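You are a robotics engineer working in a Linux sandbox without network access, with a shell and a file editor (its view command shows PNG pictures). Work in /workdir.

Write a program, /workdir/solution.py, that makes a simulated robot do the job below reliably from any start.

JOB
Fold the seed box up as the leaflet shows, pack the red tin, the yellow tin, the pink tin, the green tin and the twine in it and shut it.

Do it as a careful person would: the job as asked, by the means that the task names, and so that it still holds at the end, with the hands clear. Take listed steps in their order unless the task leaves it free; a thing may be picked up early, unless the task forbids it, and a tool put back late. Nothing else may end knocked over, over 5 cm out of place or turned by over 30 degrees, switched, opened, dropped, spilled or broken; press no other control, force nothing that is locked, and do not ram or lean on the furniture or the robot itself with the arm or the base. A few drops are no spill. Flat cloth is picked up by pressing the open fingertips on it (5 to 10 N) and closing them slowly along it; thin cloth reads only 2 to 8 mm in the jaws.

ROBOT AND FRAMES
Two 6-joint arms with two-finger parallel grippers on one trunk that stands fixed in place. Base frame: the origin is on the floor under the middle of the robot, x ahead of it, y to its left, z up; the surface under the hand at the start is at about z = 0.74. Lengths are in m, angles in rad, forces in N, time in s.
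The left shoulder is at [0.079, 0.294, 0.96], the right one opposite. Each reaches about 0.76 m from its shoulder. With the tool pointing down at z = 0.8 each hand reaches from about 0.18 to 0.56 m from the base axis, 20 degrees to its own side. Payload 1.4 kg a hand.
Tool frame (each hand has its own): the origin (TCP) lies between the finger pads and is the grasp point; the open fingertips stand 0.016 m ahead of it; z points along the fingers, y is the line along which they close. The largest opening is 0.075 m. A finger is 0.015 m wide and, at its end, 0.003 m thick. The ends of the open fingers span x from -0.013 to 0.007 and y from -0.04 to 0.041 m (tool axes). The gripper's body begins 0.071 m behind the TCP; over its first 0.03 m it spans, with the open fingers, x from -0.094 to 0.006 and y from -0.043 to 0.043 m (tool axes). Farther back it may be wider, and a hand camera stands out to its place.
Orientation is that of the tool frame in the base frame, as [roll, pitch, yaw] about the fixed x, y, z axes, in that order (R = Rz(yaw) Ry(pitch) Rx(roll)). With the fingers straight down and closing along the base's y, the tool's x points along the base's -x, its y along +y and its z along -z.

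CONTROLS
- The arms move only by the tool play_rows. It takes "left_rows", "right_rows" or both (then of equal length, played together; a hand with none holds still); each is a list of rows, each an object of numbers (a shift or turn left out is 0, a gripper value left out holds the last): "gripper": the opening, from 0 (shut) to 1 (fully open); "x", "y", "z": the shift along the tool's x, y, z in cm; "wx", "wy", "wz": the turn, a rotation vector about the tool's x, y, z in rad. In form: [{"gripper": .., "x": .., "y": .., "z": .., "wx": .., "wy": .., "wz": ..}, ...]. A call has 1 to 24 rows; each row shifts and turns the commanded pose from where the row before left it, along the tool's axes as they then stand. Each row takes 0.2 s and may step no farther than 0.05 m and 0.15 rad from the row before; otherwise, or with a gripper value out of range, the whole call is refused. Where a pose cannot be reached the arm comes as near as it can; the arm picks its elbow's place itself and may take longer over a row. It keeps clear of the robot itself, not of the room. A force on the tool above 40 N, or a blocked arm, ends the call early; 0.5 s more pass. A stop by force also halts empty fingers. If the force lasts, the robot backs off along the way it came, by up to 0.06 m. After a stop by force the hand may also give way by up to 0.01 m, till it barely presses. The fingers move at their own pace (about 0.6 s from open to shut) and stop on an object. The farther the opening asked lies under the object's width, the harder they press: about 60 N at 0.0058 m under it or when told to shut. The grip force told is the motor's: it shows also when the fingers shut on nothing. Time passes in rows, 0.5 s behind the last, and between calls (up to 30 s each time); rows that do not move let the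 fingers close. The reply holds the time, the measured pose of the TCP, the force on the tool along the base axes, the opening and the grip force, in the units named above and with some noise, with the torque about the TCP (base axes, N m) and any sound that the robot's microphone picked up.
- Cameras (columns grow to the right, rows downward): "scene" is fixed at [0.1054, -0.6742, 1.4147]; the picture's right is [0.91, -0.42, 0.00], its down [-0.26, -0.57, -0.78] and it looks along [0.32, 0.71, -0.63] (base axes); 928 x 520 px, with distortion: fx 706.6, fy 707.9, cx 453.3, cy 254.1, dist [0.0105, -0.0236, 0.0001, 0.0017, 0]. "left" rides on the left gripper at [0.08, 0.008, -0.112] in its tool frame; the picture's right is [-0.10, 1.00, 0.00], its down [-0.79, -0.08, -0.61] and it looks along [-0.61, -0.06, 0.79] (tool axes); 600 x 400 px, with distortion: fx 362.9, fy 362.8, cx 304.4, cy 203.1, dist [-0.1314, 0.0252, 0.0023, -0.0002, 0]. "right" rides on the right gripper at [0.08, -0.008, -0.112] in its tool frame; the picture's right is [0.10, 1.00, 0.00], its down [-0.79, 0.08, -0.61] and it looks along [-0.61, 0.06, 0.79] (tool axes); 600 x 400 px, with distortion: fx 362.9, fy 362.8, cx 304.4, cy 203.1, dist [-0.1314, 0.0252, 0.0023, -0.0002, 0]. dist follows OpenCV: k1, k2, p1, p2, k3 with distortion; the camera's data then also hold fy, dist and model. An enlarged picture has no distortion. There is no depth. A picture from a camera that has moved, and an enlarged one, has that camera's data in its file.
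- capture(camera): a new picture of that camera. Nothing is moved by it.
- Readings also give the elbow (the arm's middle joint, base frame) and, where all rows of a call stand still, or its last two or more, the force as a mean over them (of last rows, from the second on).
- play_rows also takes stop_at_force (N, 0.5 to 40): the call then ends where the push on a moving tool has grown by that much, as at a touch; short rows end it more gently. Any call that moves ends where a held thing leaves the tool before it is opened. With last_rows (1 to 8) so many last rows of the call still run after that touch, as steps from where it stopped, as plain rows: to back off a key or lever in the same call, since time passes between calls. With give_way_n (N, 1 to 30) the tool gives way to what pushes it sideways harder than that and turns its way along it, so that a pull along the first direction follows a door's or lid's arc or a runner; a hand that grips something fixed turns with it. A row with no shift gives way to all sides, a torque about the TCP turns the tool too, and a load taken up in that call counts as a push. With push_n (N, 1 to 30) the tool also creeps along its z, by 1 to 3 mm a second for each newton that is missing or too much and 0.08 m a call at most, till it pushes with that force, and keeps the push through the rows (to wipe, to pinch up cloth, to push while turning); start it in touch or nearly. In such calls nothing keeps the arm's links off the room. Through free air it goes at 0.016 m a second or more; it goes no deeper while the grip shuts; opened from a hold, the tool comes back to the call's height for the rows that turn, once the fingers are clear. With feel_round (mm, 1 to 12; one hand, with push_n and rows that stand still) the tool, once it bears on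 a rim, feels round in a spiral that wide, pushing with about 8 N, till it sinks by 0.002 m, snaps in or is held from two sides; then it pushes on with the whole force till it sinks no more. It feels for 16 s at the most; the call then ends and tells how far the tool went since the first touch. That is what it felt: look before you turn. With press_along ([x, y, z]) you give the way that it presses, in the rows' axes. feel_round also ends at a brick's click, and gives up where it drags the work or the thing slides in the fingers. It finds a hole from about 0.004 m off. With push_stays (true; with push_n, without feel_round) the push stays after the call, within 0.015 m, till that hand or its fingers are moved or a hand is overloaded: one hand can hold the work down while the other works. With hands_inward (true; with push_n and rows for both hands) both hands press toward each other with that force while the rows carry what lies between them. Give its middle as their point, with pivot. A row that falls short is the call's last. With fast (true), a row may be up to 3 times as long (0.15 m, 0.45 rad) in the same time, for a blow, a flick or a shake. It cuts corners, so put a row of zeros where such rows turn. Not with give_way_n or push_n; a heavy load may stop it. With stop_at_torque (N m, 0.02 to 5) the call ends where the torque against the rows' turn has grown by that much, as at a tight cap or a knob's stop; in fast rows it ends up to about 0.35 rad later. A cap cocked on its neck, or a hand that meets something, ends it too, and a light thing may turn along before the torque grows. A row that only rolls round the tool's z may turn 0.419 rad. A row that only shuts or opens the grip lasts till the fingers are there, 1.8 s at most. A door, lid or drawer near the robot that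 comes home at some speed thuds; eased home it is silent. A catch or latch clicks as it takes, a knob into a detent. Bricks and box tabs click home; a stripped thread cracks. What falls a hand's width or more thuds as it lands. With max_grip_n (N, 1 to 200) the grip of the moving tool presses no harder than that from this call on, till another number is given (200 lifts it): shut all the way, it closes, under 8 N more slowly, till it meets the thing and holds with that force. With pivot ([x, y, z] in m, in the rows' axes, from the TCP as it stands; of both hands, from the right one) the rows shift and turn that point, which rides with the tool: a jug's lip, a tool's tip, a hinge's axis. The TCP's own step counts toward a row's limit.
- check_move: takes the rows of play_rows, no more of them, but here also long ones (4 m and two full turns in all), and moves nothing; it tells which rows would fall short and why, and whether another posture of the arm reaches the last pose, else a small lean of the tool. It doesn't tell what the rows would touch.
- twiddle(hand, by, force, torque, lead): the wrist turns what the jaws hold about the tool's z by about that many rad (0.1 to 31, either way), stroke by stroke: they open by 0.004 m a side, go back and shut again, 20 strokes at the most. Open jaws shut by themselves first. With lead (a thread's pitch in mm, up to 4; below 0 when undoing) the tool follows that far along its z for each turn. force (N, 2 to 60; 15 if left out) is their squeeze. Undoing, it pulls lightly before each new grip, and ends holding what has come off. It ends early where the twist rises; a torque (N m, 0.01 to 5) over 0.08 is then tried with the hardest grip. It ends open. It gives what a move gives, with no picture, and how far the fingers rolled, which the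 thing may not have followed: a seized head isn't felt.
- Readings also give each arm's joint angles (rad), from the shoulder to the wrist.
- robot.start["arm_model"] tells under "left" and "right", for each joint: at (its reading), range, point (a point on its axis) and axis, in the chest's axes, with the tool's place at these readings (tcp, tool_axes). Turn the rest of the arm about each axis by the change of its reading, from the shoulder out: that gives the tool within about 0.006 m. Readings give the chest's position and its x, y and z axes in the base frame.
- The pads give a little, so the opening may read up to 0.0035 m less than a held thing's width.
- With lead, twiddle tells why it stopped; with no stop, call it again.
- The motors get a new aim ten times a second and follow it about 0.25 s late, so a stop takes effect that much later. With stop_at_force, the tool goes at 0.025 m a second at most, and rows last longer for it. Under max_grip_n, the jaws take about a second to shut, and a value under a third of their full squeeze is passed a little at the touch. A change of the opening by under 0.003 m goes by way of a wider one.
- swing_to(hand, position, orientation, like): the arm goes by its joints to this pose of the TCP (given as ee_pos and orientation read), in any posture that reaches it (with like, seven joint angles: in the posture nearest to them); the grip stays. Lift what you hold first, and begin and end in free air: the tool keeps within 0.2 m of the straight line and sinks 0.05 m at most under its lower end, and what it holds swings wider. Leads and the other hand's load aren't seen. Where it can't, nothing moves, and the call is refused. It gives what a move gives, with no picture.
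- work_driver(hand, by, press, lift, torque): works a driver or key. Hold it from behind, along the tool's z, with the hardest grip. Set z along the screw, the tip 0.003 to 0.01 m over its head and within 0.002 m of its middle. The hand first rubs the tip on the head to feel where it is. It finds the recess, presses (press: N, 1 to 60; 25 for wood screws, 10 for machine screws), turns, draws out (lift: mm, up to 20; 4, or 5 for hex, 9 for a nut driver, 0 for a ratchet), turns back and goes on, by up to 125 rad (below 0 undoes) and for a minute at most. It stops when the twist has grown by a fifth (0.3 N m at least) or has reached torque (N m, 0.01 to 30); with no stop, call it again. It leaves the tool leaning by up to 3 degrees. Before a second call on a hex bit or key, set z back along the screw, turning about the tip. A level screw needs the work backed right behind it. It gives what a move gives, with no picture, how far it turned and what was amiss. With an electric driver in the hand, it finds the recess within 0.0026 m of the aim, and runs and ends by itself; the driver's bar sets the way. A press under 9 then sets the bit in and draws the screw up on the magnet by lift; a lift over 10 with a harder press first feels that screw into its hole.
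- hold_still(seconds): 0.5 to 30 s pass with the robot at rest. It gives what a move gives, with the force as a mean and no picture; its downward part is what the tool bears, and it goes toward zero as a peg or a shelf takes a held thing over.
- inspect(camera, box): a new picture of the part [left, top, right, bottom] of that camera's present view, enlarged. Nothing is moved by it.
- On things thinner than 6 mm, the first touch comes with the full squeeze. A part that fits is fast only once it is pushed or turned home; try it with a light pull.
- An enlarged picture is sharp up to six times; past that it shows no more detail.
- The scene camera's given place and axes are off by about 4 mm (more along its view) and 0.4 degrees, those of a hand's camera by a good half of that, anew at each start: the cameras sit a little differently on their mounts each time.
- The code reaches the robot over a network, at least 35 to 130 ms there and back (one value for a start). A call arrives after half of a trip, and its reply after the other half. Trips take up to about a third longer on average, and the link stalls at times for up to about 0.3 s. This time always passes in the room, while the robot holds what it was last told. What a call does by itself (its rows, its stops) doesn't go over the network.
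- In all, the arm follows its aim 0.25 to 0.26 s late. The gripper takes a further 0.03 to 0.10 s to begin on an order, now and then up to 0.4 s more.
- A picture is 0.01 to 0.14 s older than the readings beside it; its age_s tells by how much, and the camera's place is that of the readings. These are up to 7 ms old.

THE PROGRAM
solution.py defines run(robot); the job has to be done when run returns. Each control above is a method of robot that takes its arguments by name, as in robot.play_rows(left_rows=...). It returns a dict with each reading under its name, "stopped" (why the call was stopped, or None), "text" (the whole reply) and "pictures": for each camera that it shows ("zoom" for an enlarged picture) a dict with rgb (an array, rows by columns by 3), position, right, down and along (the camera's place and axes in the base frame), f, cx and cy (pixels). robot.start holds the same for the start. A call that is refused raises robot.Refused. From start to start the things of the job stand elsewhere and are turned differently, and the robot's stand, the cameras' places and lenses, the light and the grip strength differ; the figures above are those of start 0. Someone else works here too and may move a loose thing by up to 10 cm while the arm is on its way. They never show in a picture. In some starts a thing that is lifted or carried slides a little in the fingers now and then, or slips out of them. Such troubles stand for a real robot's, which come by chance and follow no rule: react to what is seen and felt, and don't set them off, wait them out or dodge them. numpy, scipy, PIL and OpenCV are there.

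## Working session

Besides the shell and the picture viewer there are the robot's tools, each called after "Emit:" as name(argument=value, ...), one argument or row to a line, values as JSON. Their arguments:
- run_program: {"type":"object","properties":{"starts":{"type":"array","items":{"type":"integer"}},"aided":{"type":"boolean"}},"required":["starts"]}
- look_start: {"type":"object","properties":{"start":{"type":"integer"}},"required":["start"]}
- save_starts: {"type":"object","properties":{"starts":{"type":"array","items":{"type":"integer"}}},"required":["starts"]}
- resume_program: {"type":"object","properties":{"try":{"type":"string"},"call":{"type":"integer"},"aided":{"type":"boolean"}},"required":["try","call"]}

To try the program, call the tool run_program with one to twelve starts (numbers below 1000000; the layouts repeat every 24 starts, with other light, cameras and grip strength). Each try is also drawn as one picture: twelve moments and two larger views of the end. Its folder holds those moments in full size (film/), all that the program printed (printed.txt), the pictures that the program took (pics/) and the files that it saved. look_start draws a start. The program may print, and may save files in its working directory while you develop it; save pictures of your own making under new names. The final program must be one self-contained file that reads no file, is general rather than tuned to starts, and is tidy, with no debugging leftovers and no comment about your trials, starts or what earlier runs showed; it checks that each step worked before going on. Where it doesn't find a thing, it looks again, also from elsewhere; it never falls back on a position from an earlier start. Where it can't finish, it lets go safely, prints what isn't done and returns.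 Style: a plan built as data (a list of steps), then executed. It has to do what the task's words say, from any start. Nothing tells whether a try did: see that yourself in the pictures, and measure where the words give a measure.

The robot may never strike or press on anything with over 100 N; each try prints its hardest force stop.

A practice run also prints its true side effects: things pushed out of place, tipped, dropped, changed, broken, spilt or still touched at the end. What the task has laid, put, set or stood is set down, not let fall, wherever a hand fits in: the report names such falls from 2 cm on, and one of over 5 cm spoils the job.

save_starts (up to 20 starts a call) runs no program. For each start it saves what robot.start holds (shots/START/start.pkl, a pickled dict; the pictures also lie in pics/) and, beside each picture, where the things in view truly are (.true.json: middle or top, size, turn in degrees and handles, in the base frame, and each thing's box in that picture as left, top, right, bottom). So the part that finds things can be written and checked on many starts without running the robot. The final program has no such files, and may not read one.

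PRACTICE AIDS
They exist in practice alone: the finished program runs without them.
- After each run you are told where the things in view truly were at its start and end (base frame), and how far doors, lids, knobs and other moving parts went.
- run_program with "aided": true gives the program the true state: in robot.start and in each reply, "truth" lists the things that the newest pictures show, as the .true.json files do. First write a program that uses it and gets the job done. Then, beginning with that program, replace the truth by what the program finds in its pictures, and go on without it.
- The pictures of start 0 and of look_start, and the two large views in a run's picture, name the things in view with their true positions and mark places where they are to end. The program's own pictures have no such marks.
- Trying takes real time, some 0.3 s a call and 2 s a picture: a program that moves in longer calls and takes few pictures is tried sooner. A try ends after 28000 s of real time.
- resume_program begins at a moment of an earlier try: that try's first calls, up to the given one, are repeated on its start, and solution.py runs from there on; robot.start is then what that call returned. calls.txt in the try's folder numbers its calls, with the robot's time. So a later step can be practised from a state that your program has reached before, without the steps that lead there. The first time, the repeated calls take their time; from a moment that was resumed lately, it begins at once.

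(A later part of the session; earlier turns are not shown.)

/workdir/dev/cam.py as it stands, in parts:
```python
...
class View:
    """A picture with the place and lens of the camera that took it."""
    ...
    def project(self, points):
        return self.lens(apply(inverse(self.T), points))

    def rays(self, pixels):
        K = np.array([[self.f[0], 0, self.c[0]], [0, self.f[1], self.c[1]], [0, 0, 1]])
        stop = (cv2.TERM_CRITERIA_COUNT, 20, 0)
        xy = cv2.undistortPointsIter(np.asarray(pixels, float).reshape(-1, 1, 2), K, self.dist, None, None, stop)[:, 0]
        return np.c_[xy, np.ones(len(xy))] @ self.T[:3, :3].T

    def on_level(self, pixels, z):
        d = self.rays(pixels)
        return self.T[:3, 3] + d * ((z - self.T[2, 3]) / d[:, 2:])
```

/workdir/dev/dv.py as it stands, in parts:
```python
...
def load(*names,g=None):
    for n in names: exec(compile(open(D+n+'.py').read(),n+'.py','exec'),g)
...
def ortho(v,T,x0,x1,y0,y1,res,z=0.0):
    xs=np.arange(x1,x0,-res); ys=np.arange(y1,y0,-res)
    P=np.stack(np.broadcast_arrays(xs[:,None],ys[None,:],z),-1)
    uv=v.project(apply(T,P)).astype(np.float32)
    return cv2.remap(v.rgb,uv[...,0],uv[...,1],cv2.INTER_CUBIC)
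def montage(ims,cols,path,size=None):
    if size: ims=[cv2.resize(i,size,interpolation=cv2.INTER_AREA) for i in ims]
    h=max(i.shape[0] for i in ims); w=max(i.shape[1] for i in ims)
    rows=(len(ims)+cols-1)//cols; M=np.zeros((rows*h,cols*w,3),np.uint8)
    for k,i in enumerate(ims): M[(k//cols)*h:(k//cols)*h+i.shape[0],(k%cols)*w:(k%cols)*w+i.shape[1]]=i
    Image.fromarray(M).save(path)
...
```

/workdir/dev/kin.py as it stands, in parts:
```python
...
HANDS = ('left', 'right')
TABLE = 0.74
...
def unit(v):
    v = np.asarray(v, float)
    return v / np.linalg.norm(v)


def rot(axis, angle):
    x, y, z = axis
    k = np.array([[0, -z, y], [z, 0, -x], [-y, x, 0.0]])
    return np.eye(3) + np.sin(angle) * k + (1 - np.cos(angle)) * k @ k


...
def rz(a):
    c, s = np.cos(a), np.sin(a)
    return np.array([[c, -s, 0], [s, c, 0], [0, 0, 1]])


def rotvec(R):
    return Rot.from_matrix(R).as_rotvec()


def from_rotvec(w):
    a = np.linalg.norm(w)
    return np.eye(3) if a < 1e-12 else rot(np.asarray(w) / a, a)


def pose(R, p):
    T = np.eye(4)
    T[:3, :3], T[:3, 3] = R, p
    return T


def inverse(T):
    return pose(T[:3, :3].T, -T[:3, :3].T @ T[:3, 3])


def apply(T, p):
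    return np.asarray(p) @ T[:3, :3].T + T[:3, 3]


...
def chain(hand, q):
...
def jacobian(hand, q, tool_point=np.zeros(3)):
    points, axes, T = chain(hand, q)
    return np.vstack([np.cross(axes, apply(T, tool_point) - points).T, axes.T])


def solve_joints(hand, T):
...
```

View /tmp/a.png

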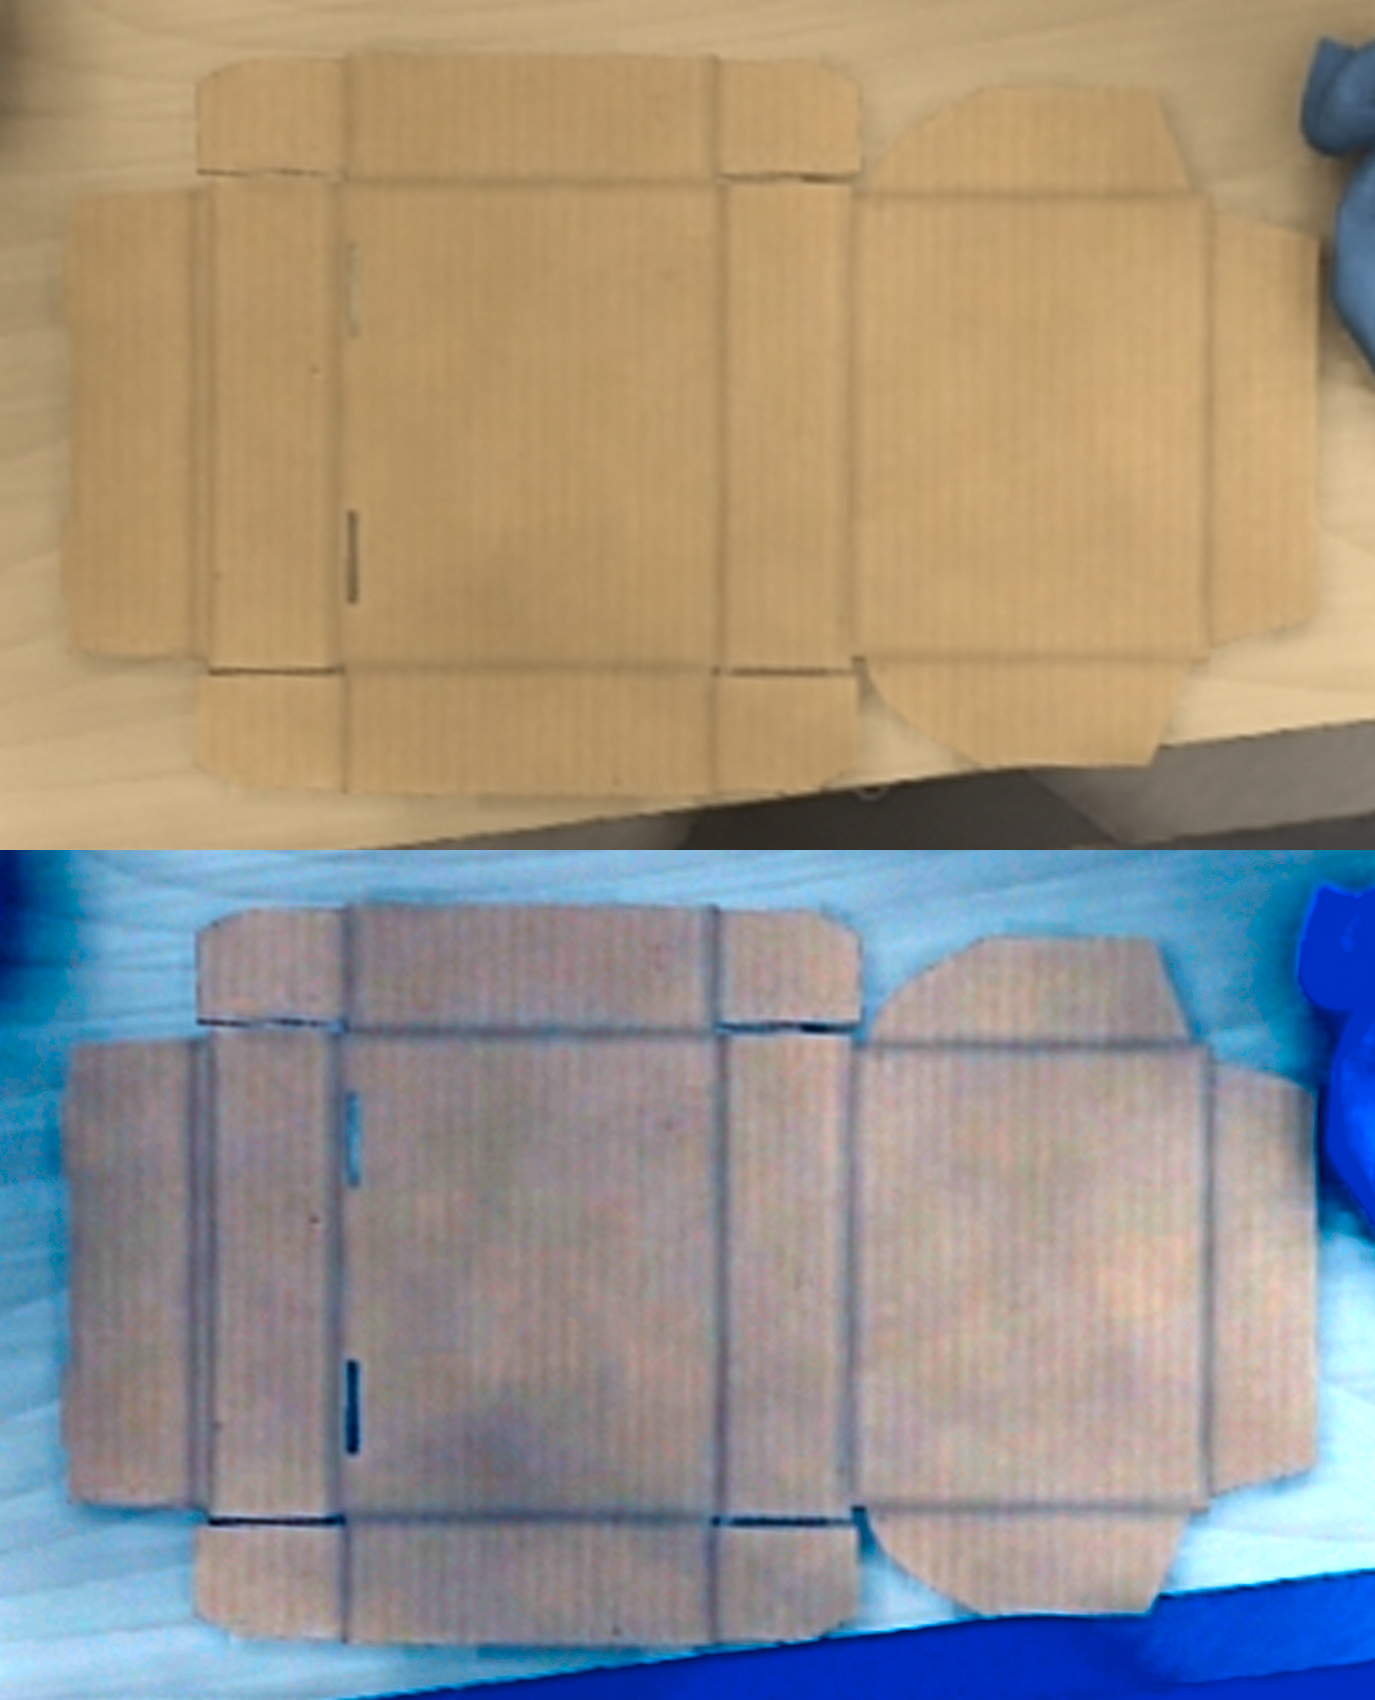

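```bash
cd /workdir/dev; cat > box.py <<'E'
# The blank in its own frame (mm): u across it (far side positive), v toward the front wall, w up.
CARD = 0.003
MID = TABLE + CARD / 2


def mirrored(points):
    return [(-u, v) for u, v in points]


def both_halves(points):
    return points + mirrored(points)[::-1]


def make_panels():
    panels = {
        'floor': (None, (0, 0), (1, 0), both_halves([(96.5, -76.5), (96.5, 76.5)])),
        'front': ('floor', (0, 76.6), (1, 0), both_halves([(97, 76.6), (97, 127.8)])),
        'top': ('front', (0, 127.8), (1, 0), both_halves([(93.5, 127.8), (93.5, 134.2)])),
        'inner': ('top', (0, 134.2), (1, 0), both_halves([(93.5, 134.2), (92, 183)])),
        'back': ('floor', (0, -76.6), (-1, 0), both_halves([(97, -127.8), (97, -76.6)])),
        'lid': ('back', (0, -127.8), (-1, 0), both_halves([(92.5, -271), (92.5, -127.8)])),
        'flap': ('lid', (0, -271), (-1, 0), both_halves([(74, -314.5), (86, -271)])),
    }
    ear = [(100, 73.3), (146, 73.3), (146, 113), (137, 131.5), (100, 131.5)]
    wing = [(92.5, -265), (134, -252.5), (134, -184), (123, -160), (109, -142), (92.5, -134)]
    for s, name in ((1, 'far'), (-1, 'near')):
        def put(points, t=1):
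            return [(s * u, t * v) for u, v in points][::s * t]
        side = name + ' side'
        panels[side] = ('floor', (96.5 * s, 0), (0, -s), put([(96.5, -73.3), (148, -73.3), (148, 73.3), (96.5, 73.3)]))
        panels[name + ' front ear'] = (side, (0, 73.3), (1, 0), put(ear))
        panels[name + ' back ear'] = (side, (0, -73.3), (-1, 0), put(ear, -1))
        panels[name + ' wing'] = ('lid', (92.5 * s, 0), (0, -s), put(wing))
    return {k: (parent, np.array([*p, 0]) / 1000, np.array([*a, 0.0]), np.array(outline, float) / 1000)
            for k, (parent, p, a, outline) in panels.items()}


PANELS = make_panels()


def panel_frames(T, angles):
    """The place of each panel's flat coordinates, for a box at T with these fold angles (rad)."""
    frames = {}
    for name, (parent, point, axis, _) in PANELS.items():
        if parent is None:
            frames[name] = T
        else:
            R = rot(axis, angles.get(name, 0.0))
            frames[name] = frames[parent] @ pose(R, point - R @ point)
    return frames


def box_frame(x, y, yaw):
    return pose(rz(yaw), [x, y, MID])
E
cat > /tmp/flat.py <<'E'
import sys; sys.path.insert(0,'/workdir/dev')
from dv import *
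load('box',g=globals())
from scipy import ndimage as ndi
def segs():
    S=[]
    for s in (1,-1):
        S+=[('c',(96.5*s,-70),(96.5*s,70)),('c',(92.5*s,-138),(92.5*s,-262)),('c',(103*s,73.3),(143*s,73.3)),('c',(103*s,-73.3),(143*s,-73.3)),
            ('c',(98.5*s,80),(98.5*s,125)),('c',(98.5*s,-80),(98.5*s,-125)),('c',(38*s,70.2),(70*s,70.2))]
    S+=[('c',(-30,76.6),(30,76.6)),('c',(-90,-76.6),(90,-76.6)),('c',(-90,-127.8),(90,-127.8)),('c',(-84,-271),(84,-271)),('c',(-90,127.8),(90,127.8)),('c',(-90,134.2),(90,134.2))]
    for n,(par,p,a,o) in PANELS.items():
        for i in range(len(o)):
            A,B=o[i],o[(i+1)%len(o)]; d=unit(B-A); nrm=np.array([d[1],-d[0]]); m=(A+B)/2+nrm*0.005
            if not any(cv2.pointPolygonTest((P[3]*1000).astype(np.float32),tuple(m*1000),False)>=0 for P in PANELS.values()) and np.linalg.norm(B-A)>0.012: S.append(('e',A*1000,B*1000))
    P=[];Dn=[];K=[]
    for k,A,B in S:
        A=np.array(A)/1000;B=np.array(B)/1000;n=max(1,int(np.linalg.norm(B-A)/0.008))
        for t in (np.arange(n)+.5)/n: P.append([*(A+t*(B-A)),CARD/2]);Dn.append([*unit(B-A),0]);K.append(k=='e')
    return np.array(P),np.array(Dn),np.array(K)
P,Dn,K=segs()
def feats(rgb):
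    l=np.log(rgb.astype(np.float32)+4); lum=l.mean(2); ch=l[...,0]-l[...,2]
    med=np.median(ch[:150]); ok=(ch>0.5*med)&(lum>np.median(lum[:150])-0.9)
    ok=cv2.morphologyEx(ok.astype(np.uint8),cv2.MORPH_CLOSE,np.ones((7,7)))
    return np.dstack([lum,ch,cv2.erode(ok,np.ones((5,5)))]).astype(np.float32)
def responses(v,F,B,span=0.02,res=0.0005):
    s=np.arange(-span-0.006,span+0.0061,res); t=np.linspace(-0.004,0.004,9); N=np.c_[Dn[:,1],-Dn[:,0],0*Dn[:,0]]
    X=P[:,None,None]+s[None,:,None,None]*N[:,None,None]+t[None,None,:,None]*Dn[:,None,None]
    uv=v.project(apply(B,X)).astype(np.float32).reshape(len(P),-1,2)
    G=cv2.remap(F,uv[...,0],uv[...,1],cv2.INTER_LINEAR).reshape(len(P),len(s),len(t),3)
    ok=ndi.minimum_filter1d(G[...,2].min(2),13,axis=1)>0.99; G=G.mean(2)
    ridge=ndi.gaussian_filter1d(G[...,0],0.0015/res,axis=1,order=2)*(0.0015/res)**2/0.012
    step=-ndi.gaussian_filter1d(G[...,1],0.001/res,axis=1,order=1)*(0.001/res)/0.025
    r=np.tanh(np.where(K[:,None],step,ridge))*ok
    k=int(round(0.006/res)); return s[k:-k],r[:,k:-k],N
def coarse(v,F,B):
    s,r,N=responses(v,F,B,0.05); best=(-1,); r=ndi.maximum_filter1d(r,7,axis=1); r=ndi.gaussian_filter1d(r,2,axis=1)
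    c=v.on_level([[300,100]],0.743)[0]; c=apply(inverse(B),c)
    g=np.stack(np.meshgrid(np.arange(-.03,.031,.002),np.arange(-.03,.031,.002),np.radians(np.arange(-7,7.1,1))),-1).reshape(-1,3)
    off=g[:,:2]@N[:,:2].T+g[:,2:]*np.cross(P-c,N)[:,2]
    idx=np.clip(np.round((off-s[0])/0.0005).astype(int),0,len(s)-1); sc=r[np.arange(len(P)),idx].sum(1); b=g[np.argmax(sc)]
    M=pose(rz(b[2]),c-rz(b[2])@c+[b[0],b[1],0]); v.T=B@inverse(M)@inverse(B)@v.T
def refine(v,F,B):
    T0=v.T.copy(); x=np.zeros(6)
    for sig in [.006,.004,.003,.002,.002,.0015,.0015]:
        s,r,N=responses(v,F,B,0.012); j=np.argmax(r*np.exp(-.5*(s/sig/1.5)**2),1); 
        for _ in range(3):
            for d in (-1,1): j2=np.clip(j+d,1,len(s)-2); j=np.clip(j,1,len(s)-2); j=np.where(r[np.arange(len(P)),j2]>r[np.arange(len(P)),j],j2,j)
        i=np.arange(len(P)); a,b,c=r[i,j-1],r[i,j],r[i,j+1]; o=s[j]+np.clip(.5*(a-c)/np.minimum(a-2*b+c,-1e-6),-1,1)*0.0005
        m=b>0.3; uv=v.project(apply(B,P[m]+o[m,None]*N[m])); rays=v.rays(uv)@v.T[:3,:3]
        def res(x):
            T=inverse(B)@T0@pose(from_rotvec(x[3:]),x[:3]); d=rays@T[:3,:3].T; X=T[:3,3]+d*((CARD/2-T[2,3])/d[:,2:]); return ((X-P[m])*N[m]).sum(1)
        for _ in range(4):
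            e=res(x); J=np.array([(res(x+1e-5*d)-e)/1e-5 for d in np.eye(6)]).T; w=b[m]/(1+(e/(sig/2))**2)**2/0.001**2
            H=J.T@(J*w[:,None])+np.diag([1/.02**2]*3+[1/.1**2]*3); x-=np.linalg.solve(H,J.T@(w*e)+x*np.array([1/.02**2]*3+[1/.1**2]*3))
        v.T=T0@pose(from_rotvec(x[3:]),x[:3])
    return (np.abs(e)<.001).sum(),len(e),H,(m,o)
if __name__=='__main__':
  out=[]
  for run,B in [('004_start5',box_frame(.3577,.0668,np.radians(-7.6))),('004_start10',box_frame(.392,.126,np.radians(-19.3)))]:
    L=pickle.load(open(f'/workdir/runs/{run}/log.pkl','rb')); ims=[]; acc=0;cnt=0
    for e in L:
        if e['kind']!='pic' or e['cam']=='scene': continue
        h=e['cam']; v=View(e['pic']); Tr=v.T.copy(); F=feats(v.rgb); coarse(v,F,B); n,N,H,_=refine(v,F,B)
        r=e['r']; Tt=pose(Rot.from_euler('xyz',r[h+'_orientation']).as_matrix(),r[h+'_ee_pos']); E=inverse(Tt)@v.T@inverse(Tr)@Tt
        print(run,h,n,N,'tool err',(E[:3,3]*1000).round(1),np.degrees(rotvec(E[:3,:3])).round(1),'base',(Tt[:3,:3]@E[:3,3]*1000).round(1),'sd',(np.sqrt(np.diag(np.linalg.inv(H)))*1000).round(1))
        out.append(dict(run=run,h=h,Tr=Tr,T=v.T,Tt=Tt,H=H,n=n,N=N,r=r))
        im=v.rgb.copy()
        for p in v.project(apply(B,P)): cv2.circle(im,(int(round(p[0])),int(round(p[1]))),1,(255,0,0),-1)
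        ims.append(im)
        if n>60:
            vv=View(e['pic'],v.T); vv.rgb=F; o=ortho(vv,B,-.16,.16,-.325,.195,.0003,CARD/2); w=(o[...,2:]>.99)*1.0; 
            o=o[...,:2]-np.median(o[w[...,0]>0][:,:2],0); acc=acc+o*w;cnt=cnt+w
    montage(ims,6,f'/tmp/{run}.png',(330,220)); np.save(f'/tmp/{run}.npy',acc/np.maximum(cnt,1))
  pickle.dump(out,open('/tmp/cal.pkl','wb'))
E
python3 /tmp/flat.py
```

```text
004_start5 left 63 66 tool err [1.4 7.5 1.5] [ 0.1  0.4 -0. ] base [-0.8  5.9 -5. ] sd [ 3.   2.1  0.9  8.3 11.8  5. ]
004_start5 left 107 130 tool err [-1.8  0.9  4.6] [-0.  -1.  -0.4] base [-0.1  2.4 -4.4] sd [1.2 1.  0.7 3.7 4.2 1.9]
004_start5 left 109 138 tool err [2.4 6.2 3.4] [-1.4  0.5 -1. ] base [ 1.9  4.9 -5.3] sd [1.1 0.8 0.7 3.1 3.8 1.2]
004_start5 left 162 215 tool err [2.7 2.9 4.2] [-0.8  0.6 -0.9] base [ 1.9  4.6 -3. ] sd [1.5 0.7 0.3 2.3 4.1 1.2]
004_start5 left 158 186 tool err [4.1 0.4 2.5] [ 0.1  1.3 -0.8] base [ 0.4  3.7 -3.1] sd [0.9 0.5 0.5 1.1 2.5 1.3]
004_start5 left 82 107 tool err [ 5.3  3.8 11.5] [ 0.9  0.4 -0.7] base [  5.8   2.7 -11.5] sd [1.4 1.7 1.6 4.8 5.1 3. ]
004_start5 left 77 85 tool err [1.9 0.4 1.1] [-0.6  0.5 -0.5] base [-0.4  2.1 -0.5] sd [1.8 1.7 1.2 7.2 6.8 3.4]
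004_start5 left 84 94 tool err [0.5 1.2 1.7] [-0.7  0.1 -0.7] base [ 0.4  1.7 -1.2] sd [1.5 1.6 0.9 7.  5.6 2.5]
004_start5 left 56 69 tool err [5.6 2.  5.4] [-0.6  1.1 -0.6] base [ 1.2  5.9 -5.3] sd [ 2.2  1.7  1.4  8.1 10.2  3.1]
004_start5 left 104 120 tool err [-1.  -0.8  3.6] [ 0.2 -1.  -0.5] base [ 1.3  2.2 -2.9] sd [1.1 0.7 0.4 2.7 4.3 1.4]
004_start5 left 125 139 tool err [-1.8 -0.8  4. ] [ 0.1 -1.6 -0.9] base [-0.4  1.2 -4.2] sd [0.9 0.9 0.4 3.4 3.1 2. ]
004_start5 left 148 183 tool err [ 3.  -0.   2.9] [ 0.2  1.4 -1. ] base [-1.   2.1 -3.4] sd [0.7 0.4 0.4 1.1 2.  1.2]
004_start5 left 110 131 tool err [-3.2 -1.9  2.8] [ 0.1 -1.1 -0.9] base [ 2.1  3.3 -2.5] sd [1.  0.6 0.4 2.3 3.5 1.7]
004_start5 left 135 170 tool err [-0.1  2.8  4.7] [-1.  -0.9 -0.7] base [-1.9  1.2 -5. ] sd [1.1 0.8 0.3 3.  3.6 1.2]
004_start5 right 153 181 tool err [-3.5  0.6  0.9] [ 2.  -1.6 -2.4] base [3.3 1.5 0.7] sd [0.9 0.5 0.4 1.6 2.9 1. ]
004_start5 right 99 133 tool err [-3.7 -1.7 -5.7] [ 1.4 -1.2 -2.2] base [1.4 2.9 6.2] sd [0.8 0.7 0.9 3.1 2.6 1.4]
004_start5 right 85 101 tool err [-3.3  4.1 -2.3] [ 1.4 -2.5 -2.1] base [2.2 4.9 2.2] sd [1.4 1.  0.5 4.6 5.5 1.5]
004_start5 right 142 177 tool err [-4.7  0.1  1.1] [ 1.9 -0.4 -2.4] base [-0.1  4.7 -0.9] sd [0.9 0.9 0.5 2.5 2.9 1.9]
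004_start5 right 163 202 tool err [-4.7  2.   1.5] [ 2.2 -1.4 -2.3] base [ 3.5  3.9 -0.1] sd [1.2 0.7 0.4 2.1 3.3 1.3]
004_start5 right 72 89 tool err [-6.   0.5  0.1] [ 1.3 -1.5 -2.4] base [3.4 5.  0.3] sd [1.  1.4 1.7 5.8 3.8 3.6]
004_start5 right 111 133 tool err [-5.  -1.4  3.1] [ 2.6  0.6 -2.2] base [ 3.   5.1 -1.5] sd [1.3 0.7 0.4 3.1 4.6 1.8]
004_start5 right 61 83 tool err [ 2.9 -3.8 -3.4] [ 1.9 -1.9 -1.4] base [-4.8 -2.   2.7] sd [1.2 1.5 0.8 6.5 5.6 2.1]
004_start5 right 78 100 tool err [-6.3  2.1 -0.1] [ 0.6 -2.2 -1.7] base [6.5 1.  0.8] sd [0.8 1.2 1.  4.8 4.  1.2]
004_start5 right 73 89 tool err [ 0.6  0.1 -0.2] [-0.6 -2.4 -2.5] base [-0.2  0.5  0.1] sd [0.9 0.9 1.  5.1 4.4 2.2]
004_start5 right 43 106 tool err [-10.1  28.  -13.4] [-0.2 -1.1 -3.8] base [-31.1   9.8   1. ] sd [1.5 1.5 1.3 4.1 4.2 3.6]
004_start5 right 73 104 tool err [-6.3 -0.1  1.5] [ 0.9 -1.2 -2.7] base [5.3 3.3 1.4] sd [0.7 0.7 1.4 3.3 3.1 2. ]
004_start5 right 122 149 tool err [-2.3  1.4  0.9] [-0.3 -2.5 -2.3] base [ 2.7 -0.6 -0.3] sd [0.7 0.9 0.5 3.2 2.3 1.2]
004_start5 right 91 106 tool err [-5.1 -4.7  1.3] [ 2.4  1.3 -2.4] base [ 3.7  5.5 -2.5] sd [1.1 1.5 0.9 4.7 3.7 2.2]
004_start10 left 68 72 tool err [ 3.8 12.7  1.7] [-2.3  2.1  1.5] base [-3.  10.  -8.3] sd [2.2 2.4 1.  9.1 8.9 3.5]
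004_start10 left 109 128 tool err [-1.1  2.5  2.5] [-2.8 -1.2  1.7] base [-1.9  2.3 -2.3] sd [1.3 1.2 0.7 4.4 4.6 1.9]
004_start10 left 117 133 tool err [ 9.  10.7 -0. ] [-2.8  3.3  0.7] base [-1.7 12.7 -5.5] sd [1.  0.7 0.9 2.6 3.5 1.1]
004_start10 left 198 239 tool err [8.8 7.4 1.3] [-1.3  3.2  1.9] base [ 1.7 11.4  1.5] sd [0.8 0.8 0.3 2.4 2.2 0.8]
004_start10 left 179 206 tool err [ 9.4 -0.3 -0.6] [1.7 3.4 0.8] base [ 0.   9.4 -0.7] sd [0.8 0.4 0.4 1.  2.  1.2]
004_start10 left 64 81 tool err [13.1  9.9  2.4] [2.9 3.7 1.9] base [ 6.9 14.3 -4.8] sd [ 3.5  1.7  1.6  5.1 10.8  7.3]
004_start10 left 70 81 tool err [ 5.1  2.5 -1.4] [-0.6  2.8  2.4] base [-1.1  4.8  3.1] sd [2.1 2.  1.3 8.1 8.3 3.4]
004_start10 left 69 78 tool err [11.6  5.3  3.4] [-1.4  3.3  2.1] base [ 0.2 12.7 -3.5] sd [2.  1.9 1.3 9.1 9.  2.3]
004_start10 left 117 143 tool err [-2.8  1.   2.4] [-2.3 -2.2  1.6] base [-0.6  3.2 -2.1] sd [1.7 1.5 0.9 4.9 5.2 2.2]
004_start10 left 103 124 tool err [-5.4  1.6  1.2] [-2.1 -1.8  2. ] base [1.  5.5 1.5] sd [1.4 0.8 0.4 3.2 4.9 1.6]
004_start10 left 118 139 tool err [-3.6  1.5 -0.6] [-2.6 -2.5  0.6] base [0.2 4.  0.5] sd [0.9 0.9 0.4 3.4 3.3 1.5]
004_start10 left 131 147 tool err [-5.9  8.   3.2] [-3.6 -1.   0.5] base [-0.5  9.2 -4.9] sd [0.8 0.8 0.4 2.6 2.5 1.3]
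004_start10 left 163 199 tool err [ 7.4 -0.5 -1.2] [1.2 3.6 0.3] base [-2.   7.2 -0.4] sd [0.6 0.4 0.5 1.4 1.8 1.1]
004_start10 left 111 127 tool err [-5.8  0.6 -0.9] [-2.1 -2.5  1.5] base [1.8 5.1 2.3] sd [1.  0.7 0.4 2.4 3.4 1.4]
004_start10 right 116 191 tool err [16.9  2.9  8.4] [-1.8  0.6  1.3] base [  1.9 -17.3  -7.9] sd [1.3 0.7 0.6 2.2 3.7 2.1]
004_start10 right 93 149 tool err [  5.  -13.1  -2. ] [-0.   3.5  0.3] base [ -1.2 -13.7  -3.4] sd [1.3 0.6 0.6 2.  4.  1.5]
004_start10 right 106 119 tool err [  5.2 -10.2   7.8] [-0.4  3.2 -0.1] base [  4.6 -12.8  -2.5] sd [0.9 0.7 0.9 2.9 3.1 1.5]
004_start10 right 119 170 tool err [12.5  3.4  3.8] [-3.   0.   0.8] base [ -1.7 -12.5  -4.9] sd [0.8 0.8 0.6 2.3 2.4 1.4]
004_start10 right 178 206 tool err [  3.6 -12.4   2.6] [0.6 3.3 0.9] base [  2.8 -12.3  -3.8] sd [1.2 0.7 0.4 2.1 3.  1.3]
004_start10 right 98 118 tool err [ 7.1 -5.5  3.2] [-1.9  2.7 -0. ] base [ 0.5 -9.4 -1.8] sd [0.7 1.1 1.5 4.1 2.3 1.9]
004_start10 right 88 110 tool err [-6.1 -9.1  4.8] [1.7 2.6 0.3] base [  4.7 -11.    1.1] sd [0.8 0.9 0.5 3.7 3.5 1.1]
004_start10 right 95 123 tool err [ 7.5 -7.8  4. ] [-0.9  3.2 -0.1] base [  0.1 -10.3  -5.3] sd [0.5 0.6 1.4 2.6 2.2 1.6]
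004_start10 right 121 151 tool err [-10.5  -6.7   3.8] [3.  1.  0.7] base [  3.3 -12.4  -2.5] sd [0.7 1.1 0.5 4.  2.2 1.2]
004_start10 right 106 124 tool err [-6.3 -8.7 -3.5] [2.3 1.9 1.8] base [  2.  -11.    0.7] sd [0.5 0.8 0.3 3.3 1.5 1.7]
004_start10 right 151 174 tool err [-9.3 -9.5  5.1] [3.2 0.6 0.3] base [  1.7 -12.7  -6.3] sd [0.7 0.9 0.4 3.  2.1 0.9]
004_start10 right 127 158 tool err [-7.8 -4.4 -0.3] [2.9 0.5 0.8] base [ 0.3 -9.   0.3] sd [1.4 1.5 0.7 5.  4.2 1.3]
004_start10 right 95 116 tool err [-8.2 -2.6 -0.6] [2.7 1.1 1.2] base [ 2.  -8.2  1.8] sd [0.8 0.7 1.  3.2 3.5 1.8]
004_start10 right 149 169 tool err [  1.3 -12.   -3.8] [-0.2  3.   2.1] base [  4.9 -11.6   0.9] sd [0.9 0.6 0.3 1.9 2.7 1.5]
```

```bash
cd /workdir/dev; cat > /tmp/cal.py <<'E'
import sys; sys.path.insert(0,'/workdir/dev')
from dv import *
out=pickle.load(open('/tmp/cal.pkl','rb'))
def grav(h,q):
    P,A,T=chain(h,q); ms=[(1.5,(P[1]+P[2])/2,1),(1.0,(P[2]+P[3])/2,2),(0.45,(P[3]+P[4])/2,3),(0.4,P[4],4),(0.7,apply(T,[-0.04,0,-0.1]),5)]
    return np.array([sum(np.cross(c-P[j],[0,0,-9.81*m])@A[j] for m,c,l in ms if l>=j) for j in range(6)])
for run in ['004_start5','004_start10']:
 for h in HANDS:
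  D=[d for d in out if d['run']==run and d['h']==h and d['n']>0.62*d['N']]
  for model in ['off','off+cam','off+cam+flex','off+cam+flex+lash','off+cam+flex+lash+base']:
    As=[];ys=[]
    for d in D:
        q=solve_joints(h,d['Tt'])[0]; C=inverse(d['Tt'])@d['Tr']; J=jacobian(h,q,C[:3,3]); R=d['Tr'][:3,:3]; Jc=np.vstack([R.T@J[:3],R.T@J[3:]])
        E=inverse(d['Tr'])@d['T']; y=np.r_[E[:3,3],rotvec(E[:3,:3])]
        A=[Jc*0.04]; g=grav(h,q)
        if 'cam' in model: A.append(np.diag([.002]*3+[.004]*3))
        if 'flex' in model: A.append(Jc*g*0.005)
        if 'lash' in model: A.append(Jc*np.tanh(g/0.03)*0.005)
        if 'base' in model:
            p=d['Tr'][:3,3]-[.3,0,.74]; K=np.array([np.cross(e,p) for e in np.eye(3)]).T
            A.append(np.block([[R.T*.002,R.T@K*.005],[np.zeros((3,3)),R.T*.005]]))
        As.append(np.hstack(A)); ys.append(y)
    n=As[0].shape[1]; H=np.eye(n); b=np.zeros(n)
    for d,A,y in zip(D,As,ys):
        W=np.linalg.inv(np.linalg.inv(d['H'])*.5+np.diag([.0005]*3+[.001]*3)**2); H+=A.T@W@A; b+=A.T@W@y
    x=np.linalg.solve(H,b); es=[];chi=0
    for d,A,y in zip(D,As,ys):
        e=y-A@x; R=d['Tr'][:3,:3]; v=View.__new__(View); al=R[:,2]-0.3*R[:,1]; pt=al*(0.742-d['Tr'][2,3])/al[2]
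        es.append(np.r_[R@e[:3]+np.cross(R@e[3:],pt),R@e[3:]]); chi+=e@d['H']@e
    print(run,h,model,'rms',(np.sqrt(np.mean(np.square(es),0))*1000).round(1),'chi',round(chi/len(D)/6,2),'off',(x[:6]*40).round(0),x[6:].round(1))
E
python3 /tmp/cal.py; cat > /tmp/t.py <<'E'
import numpy as np
from PIL import Image
import cv2
a=np.load('/tmp/004_start10.npy'); im=np.clip(np.dstack([150+a[...,0]*500,150+a[...,0]*500,150+a[...,0]*500-a[...,1]*600]),0,255).astype(np.uint8).copy()
import sys; sys.path.insert(0,'/workdir/dev')
from dv import *
load('box',g=globals())
for n,(par,p,ax,o) in PANELS.items():
    for u,v in o: cv2.circle(im,(int((.195-v)/.0003),int((.16-u)/.0003)),3,(255,0,0),-1)
Image.fromarray(im).save('/tmp/a.png')
E
python3 /tmp/t.py
```

```text
004_start5 left off rms [1.2 1.8 2.3 6.9 7.9 8.4] chi 57.32 off [  0.   8.   2.   1.  17. -14.] []
004_start5 left off+cam rms [1.2 1.8 2.1 6.8 5.7 7.4] chi 45.2 off [ -1.  11.  -2.   2.  20. -12.] [ 0.5 -0.3 -0.5 -0.1 -1.1 -1.1]
004_start5 left off+cam+flex rms [1.2 1.8 1.8 7.4 4.6 7.7] chi 27.36 off [ -1.  13. -29.  12.  18. -13.] [ 0.5 -1.1  0.7 -0.5 -0.5 -0.7  0.  -0.1  0.9  1.4  2.7  0.3]
004_start5 left off+cam+flex+lash rms [1.3 1.7 1.8 7.1 4.1 7.3] chi 24.31 off [ -1.  12. -31.  13.  17. -12.] [ 0.6 -1.2  0.8 -0.7 -0.4 -0.6  0.  -0.1  0.9  0.4  0.7  0.   0.   0.  -0.1  0.6  0.4  1.3]
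004_start5 left off+cam+flex+lash+base rms [1.  1.6 1.7 7.2 4.8 7.3] chi 15.15 off [  2. -21.   6.   7.  17. -12.] [ 0.4 -1.3  0.9 -0.8 -0.6 -0.6  0.   0.2  0.6  0.7  0.6  0.   0.  -0.1  0.   0.5  0.6  1.4  2.  -1.9 -0.6 -0.1 -0.1 -0.4]
004_start5 right off rms [ 2.6  3.2  2.2 14.   9.3  8.5] chi 103.99 off [ 15.  -0.  -3.  -9. -37. -30.] []
004_start5 right off+cam rms [ 2.3  1.3  2.3 11.4  8.8  7. ] chi 42.23 off [ 14.   2.  10. -22. -30. -28.] [ 0.1  1.8 -0.4 -1.8 -1.6 -1.5]
004_start5 right off+cam+flex rms [2.3 1.3 2.4 9.4 8.5 6.3] chi 31.94 off [ 14.  -8.   0. -13. -30. -28.] [ 0.2  0.7  0.8 -2.3 -1.8 -1.6  0.   0.1  0.2  2.2  6.1 -0.1]
004_start5 right off+cam+flex+lash rms [2.4 1.2 2.4 7.9 9.1 5.6] chi 30.08 off [ 15. -11.  -4.  -9. -32. -27.] [ 0.2  0.2  1.4 -2.4 -1.8 -1.6  0.   0.1  0.3  3.1  2.  -0.   0.  -0.  -0.  -0.2  1.3 -1.1]
004_start5 right off+cam+flex+lash+base rms [2.4 1.  2.3 6.7 9.  5.2] chi 27.29 off [ 13. -12.  16. -24. -26. -25.] [ 0.3 -0.2  1.8 -2.5 -1.8 -1.6  0.   0.1  0.3  2.7  2.7 -0.   0.  -0.   0.1 -0.1  1.2 -1.1  1.5  1.   2.8 -0.1 -1.6  0.6]
004_start10 left off rms [ 3.   3.7  1.8  6.9 13.9 11.1] chi 222.73 off [ -2.  28. -34.  55.  38.  19.] []
004_start10 left off+cam rms [ 2.3  2.7  2.1  6.9 12.9 10.9] chi 176.71 off [ -1.  34. -35.  49.  41.  19.] [ 0.1  0.3 -1.6  1.  -1.  -0.6]
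004_start10 left off+cam+flex rms [ 1.4  2.5  1.6  7.8 11.4 10.9] chi 94.97 off [ -1.  54. -70.  57.  39.  19.] [ 0.1 -0.2 -1.   0.6 -0.3 -0.1  0.  -0.4  1.2  1.8  0.7 -0. ]
004_start10 left off+cam+flex+lash rms [ 1.5  2.4  1.5  7.6 11.7 10.9] chi 77.1 off [ -2.  54. -75.  56.  38.  20.] [ 0.3 -0.1 -0.9  0.5  0.1  0.1  0.  -0.5  1.5 -0.4  0.9  0.   0.   0.2 -0.2  1.2 -0.   0.1]
004_start10 left off+cam+flex+lash+base rms [ 0.6  0.9  0.8  5.6 10.7  9.1] chi 10.99 off [ 4. -9. 15. 41. 28.  9.] [-0.4 -0.3 -0.6  0.5  0.1  0.2  0.   0.1  0.3  0.8  0.6  0.   0.  -0.   0.   0.5  0.5 -0.1  5.8 -2.1  0.1  0.6 -2.4 -3.1]
004_start10 right off rms [3.  2.2 1.1 7.3 5.8 7.1] chi 143.74 off [-27.  17. -23.  53.  26.  -6.] []
004_start10 right off+cam rms [2.6 1.9 1.2 7.1 6.9 7.2] chi 133.61 off [-28.  17. -10.  39.  28.  -6.] [ 0.4  1.9 -0.8  0.1 -0.5 -0.5]
004_start10 right off+cam+flex rms [2.  1.9 1.2 7.6 5.  7.2] chi 96.79 off [-28.  16.  -3.  43.  29.  -6.] [ 0.3  1.2 -0.1 -0.3 -0.7 -0.6  0.  -0.  -0.5  3.7  0.1  0.1]
004_start10 right off+cam+flex+lash rms [2.  1.9 1.2 7.3 5.1 6.9] chi 98.38 off [-28.  15.  -3.  43.  30.  -7.] [ 0.3  1.2 -0.2 -0.4 -0.6 -0.6  0.   0.  -0.5  2.4  0.   0.   0.   0.  -0.   0.6 -0.1  0.2]
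004_start10 right off+cam+flex+lash+base rms [1.3 1.1 0.9 5.1 4.1 5. ] chi 35.0 off [-25. -15.  25.  39.  40.  15.] [ 0.5  0.4  0.  -0.5 -0.7 -0.6  0.   0.2 -0.4  2.3  1.6  0.   0.  -0.   0.1  0.3 -0.2  0.1  4.8 -0.2 -0.2 -1.1 -2.4  3.7]
```

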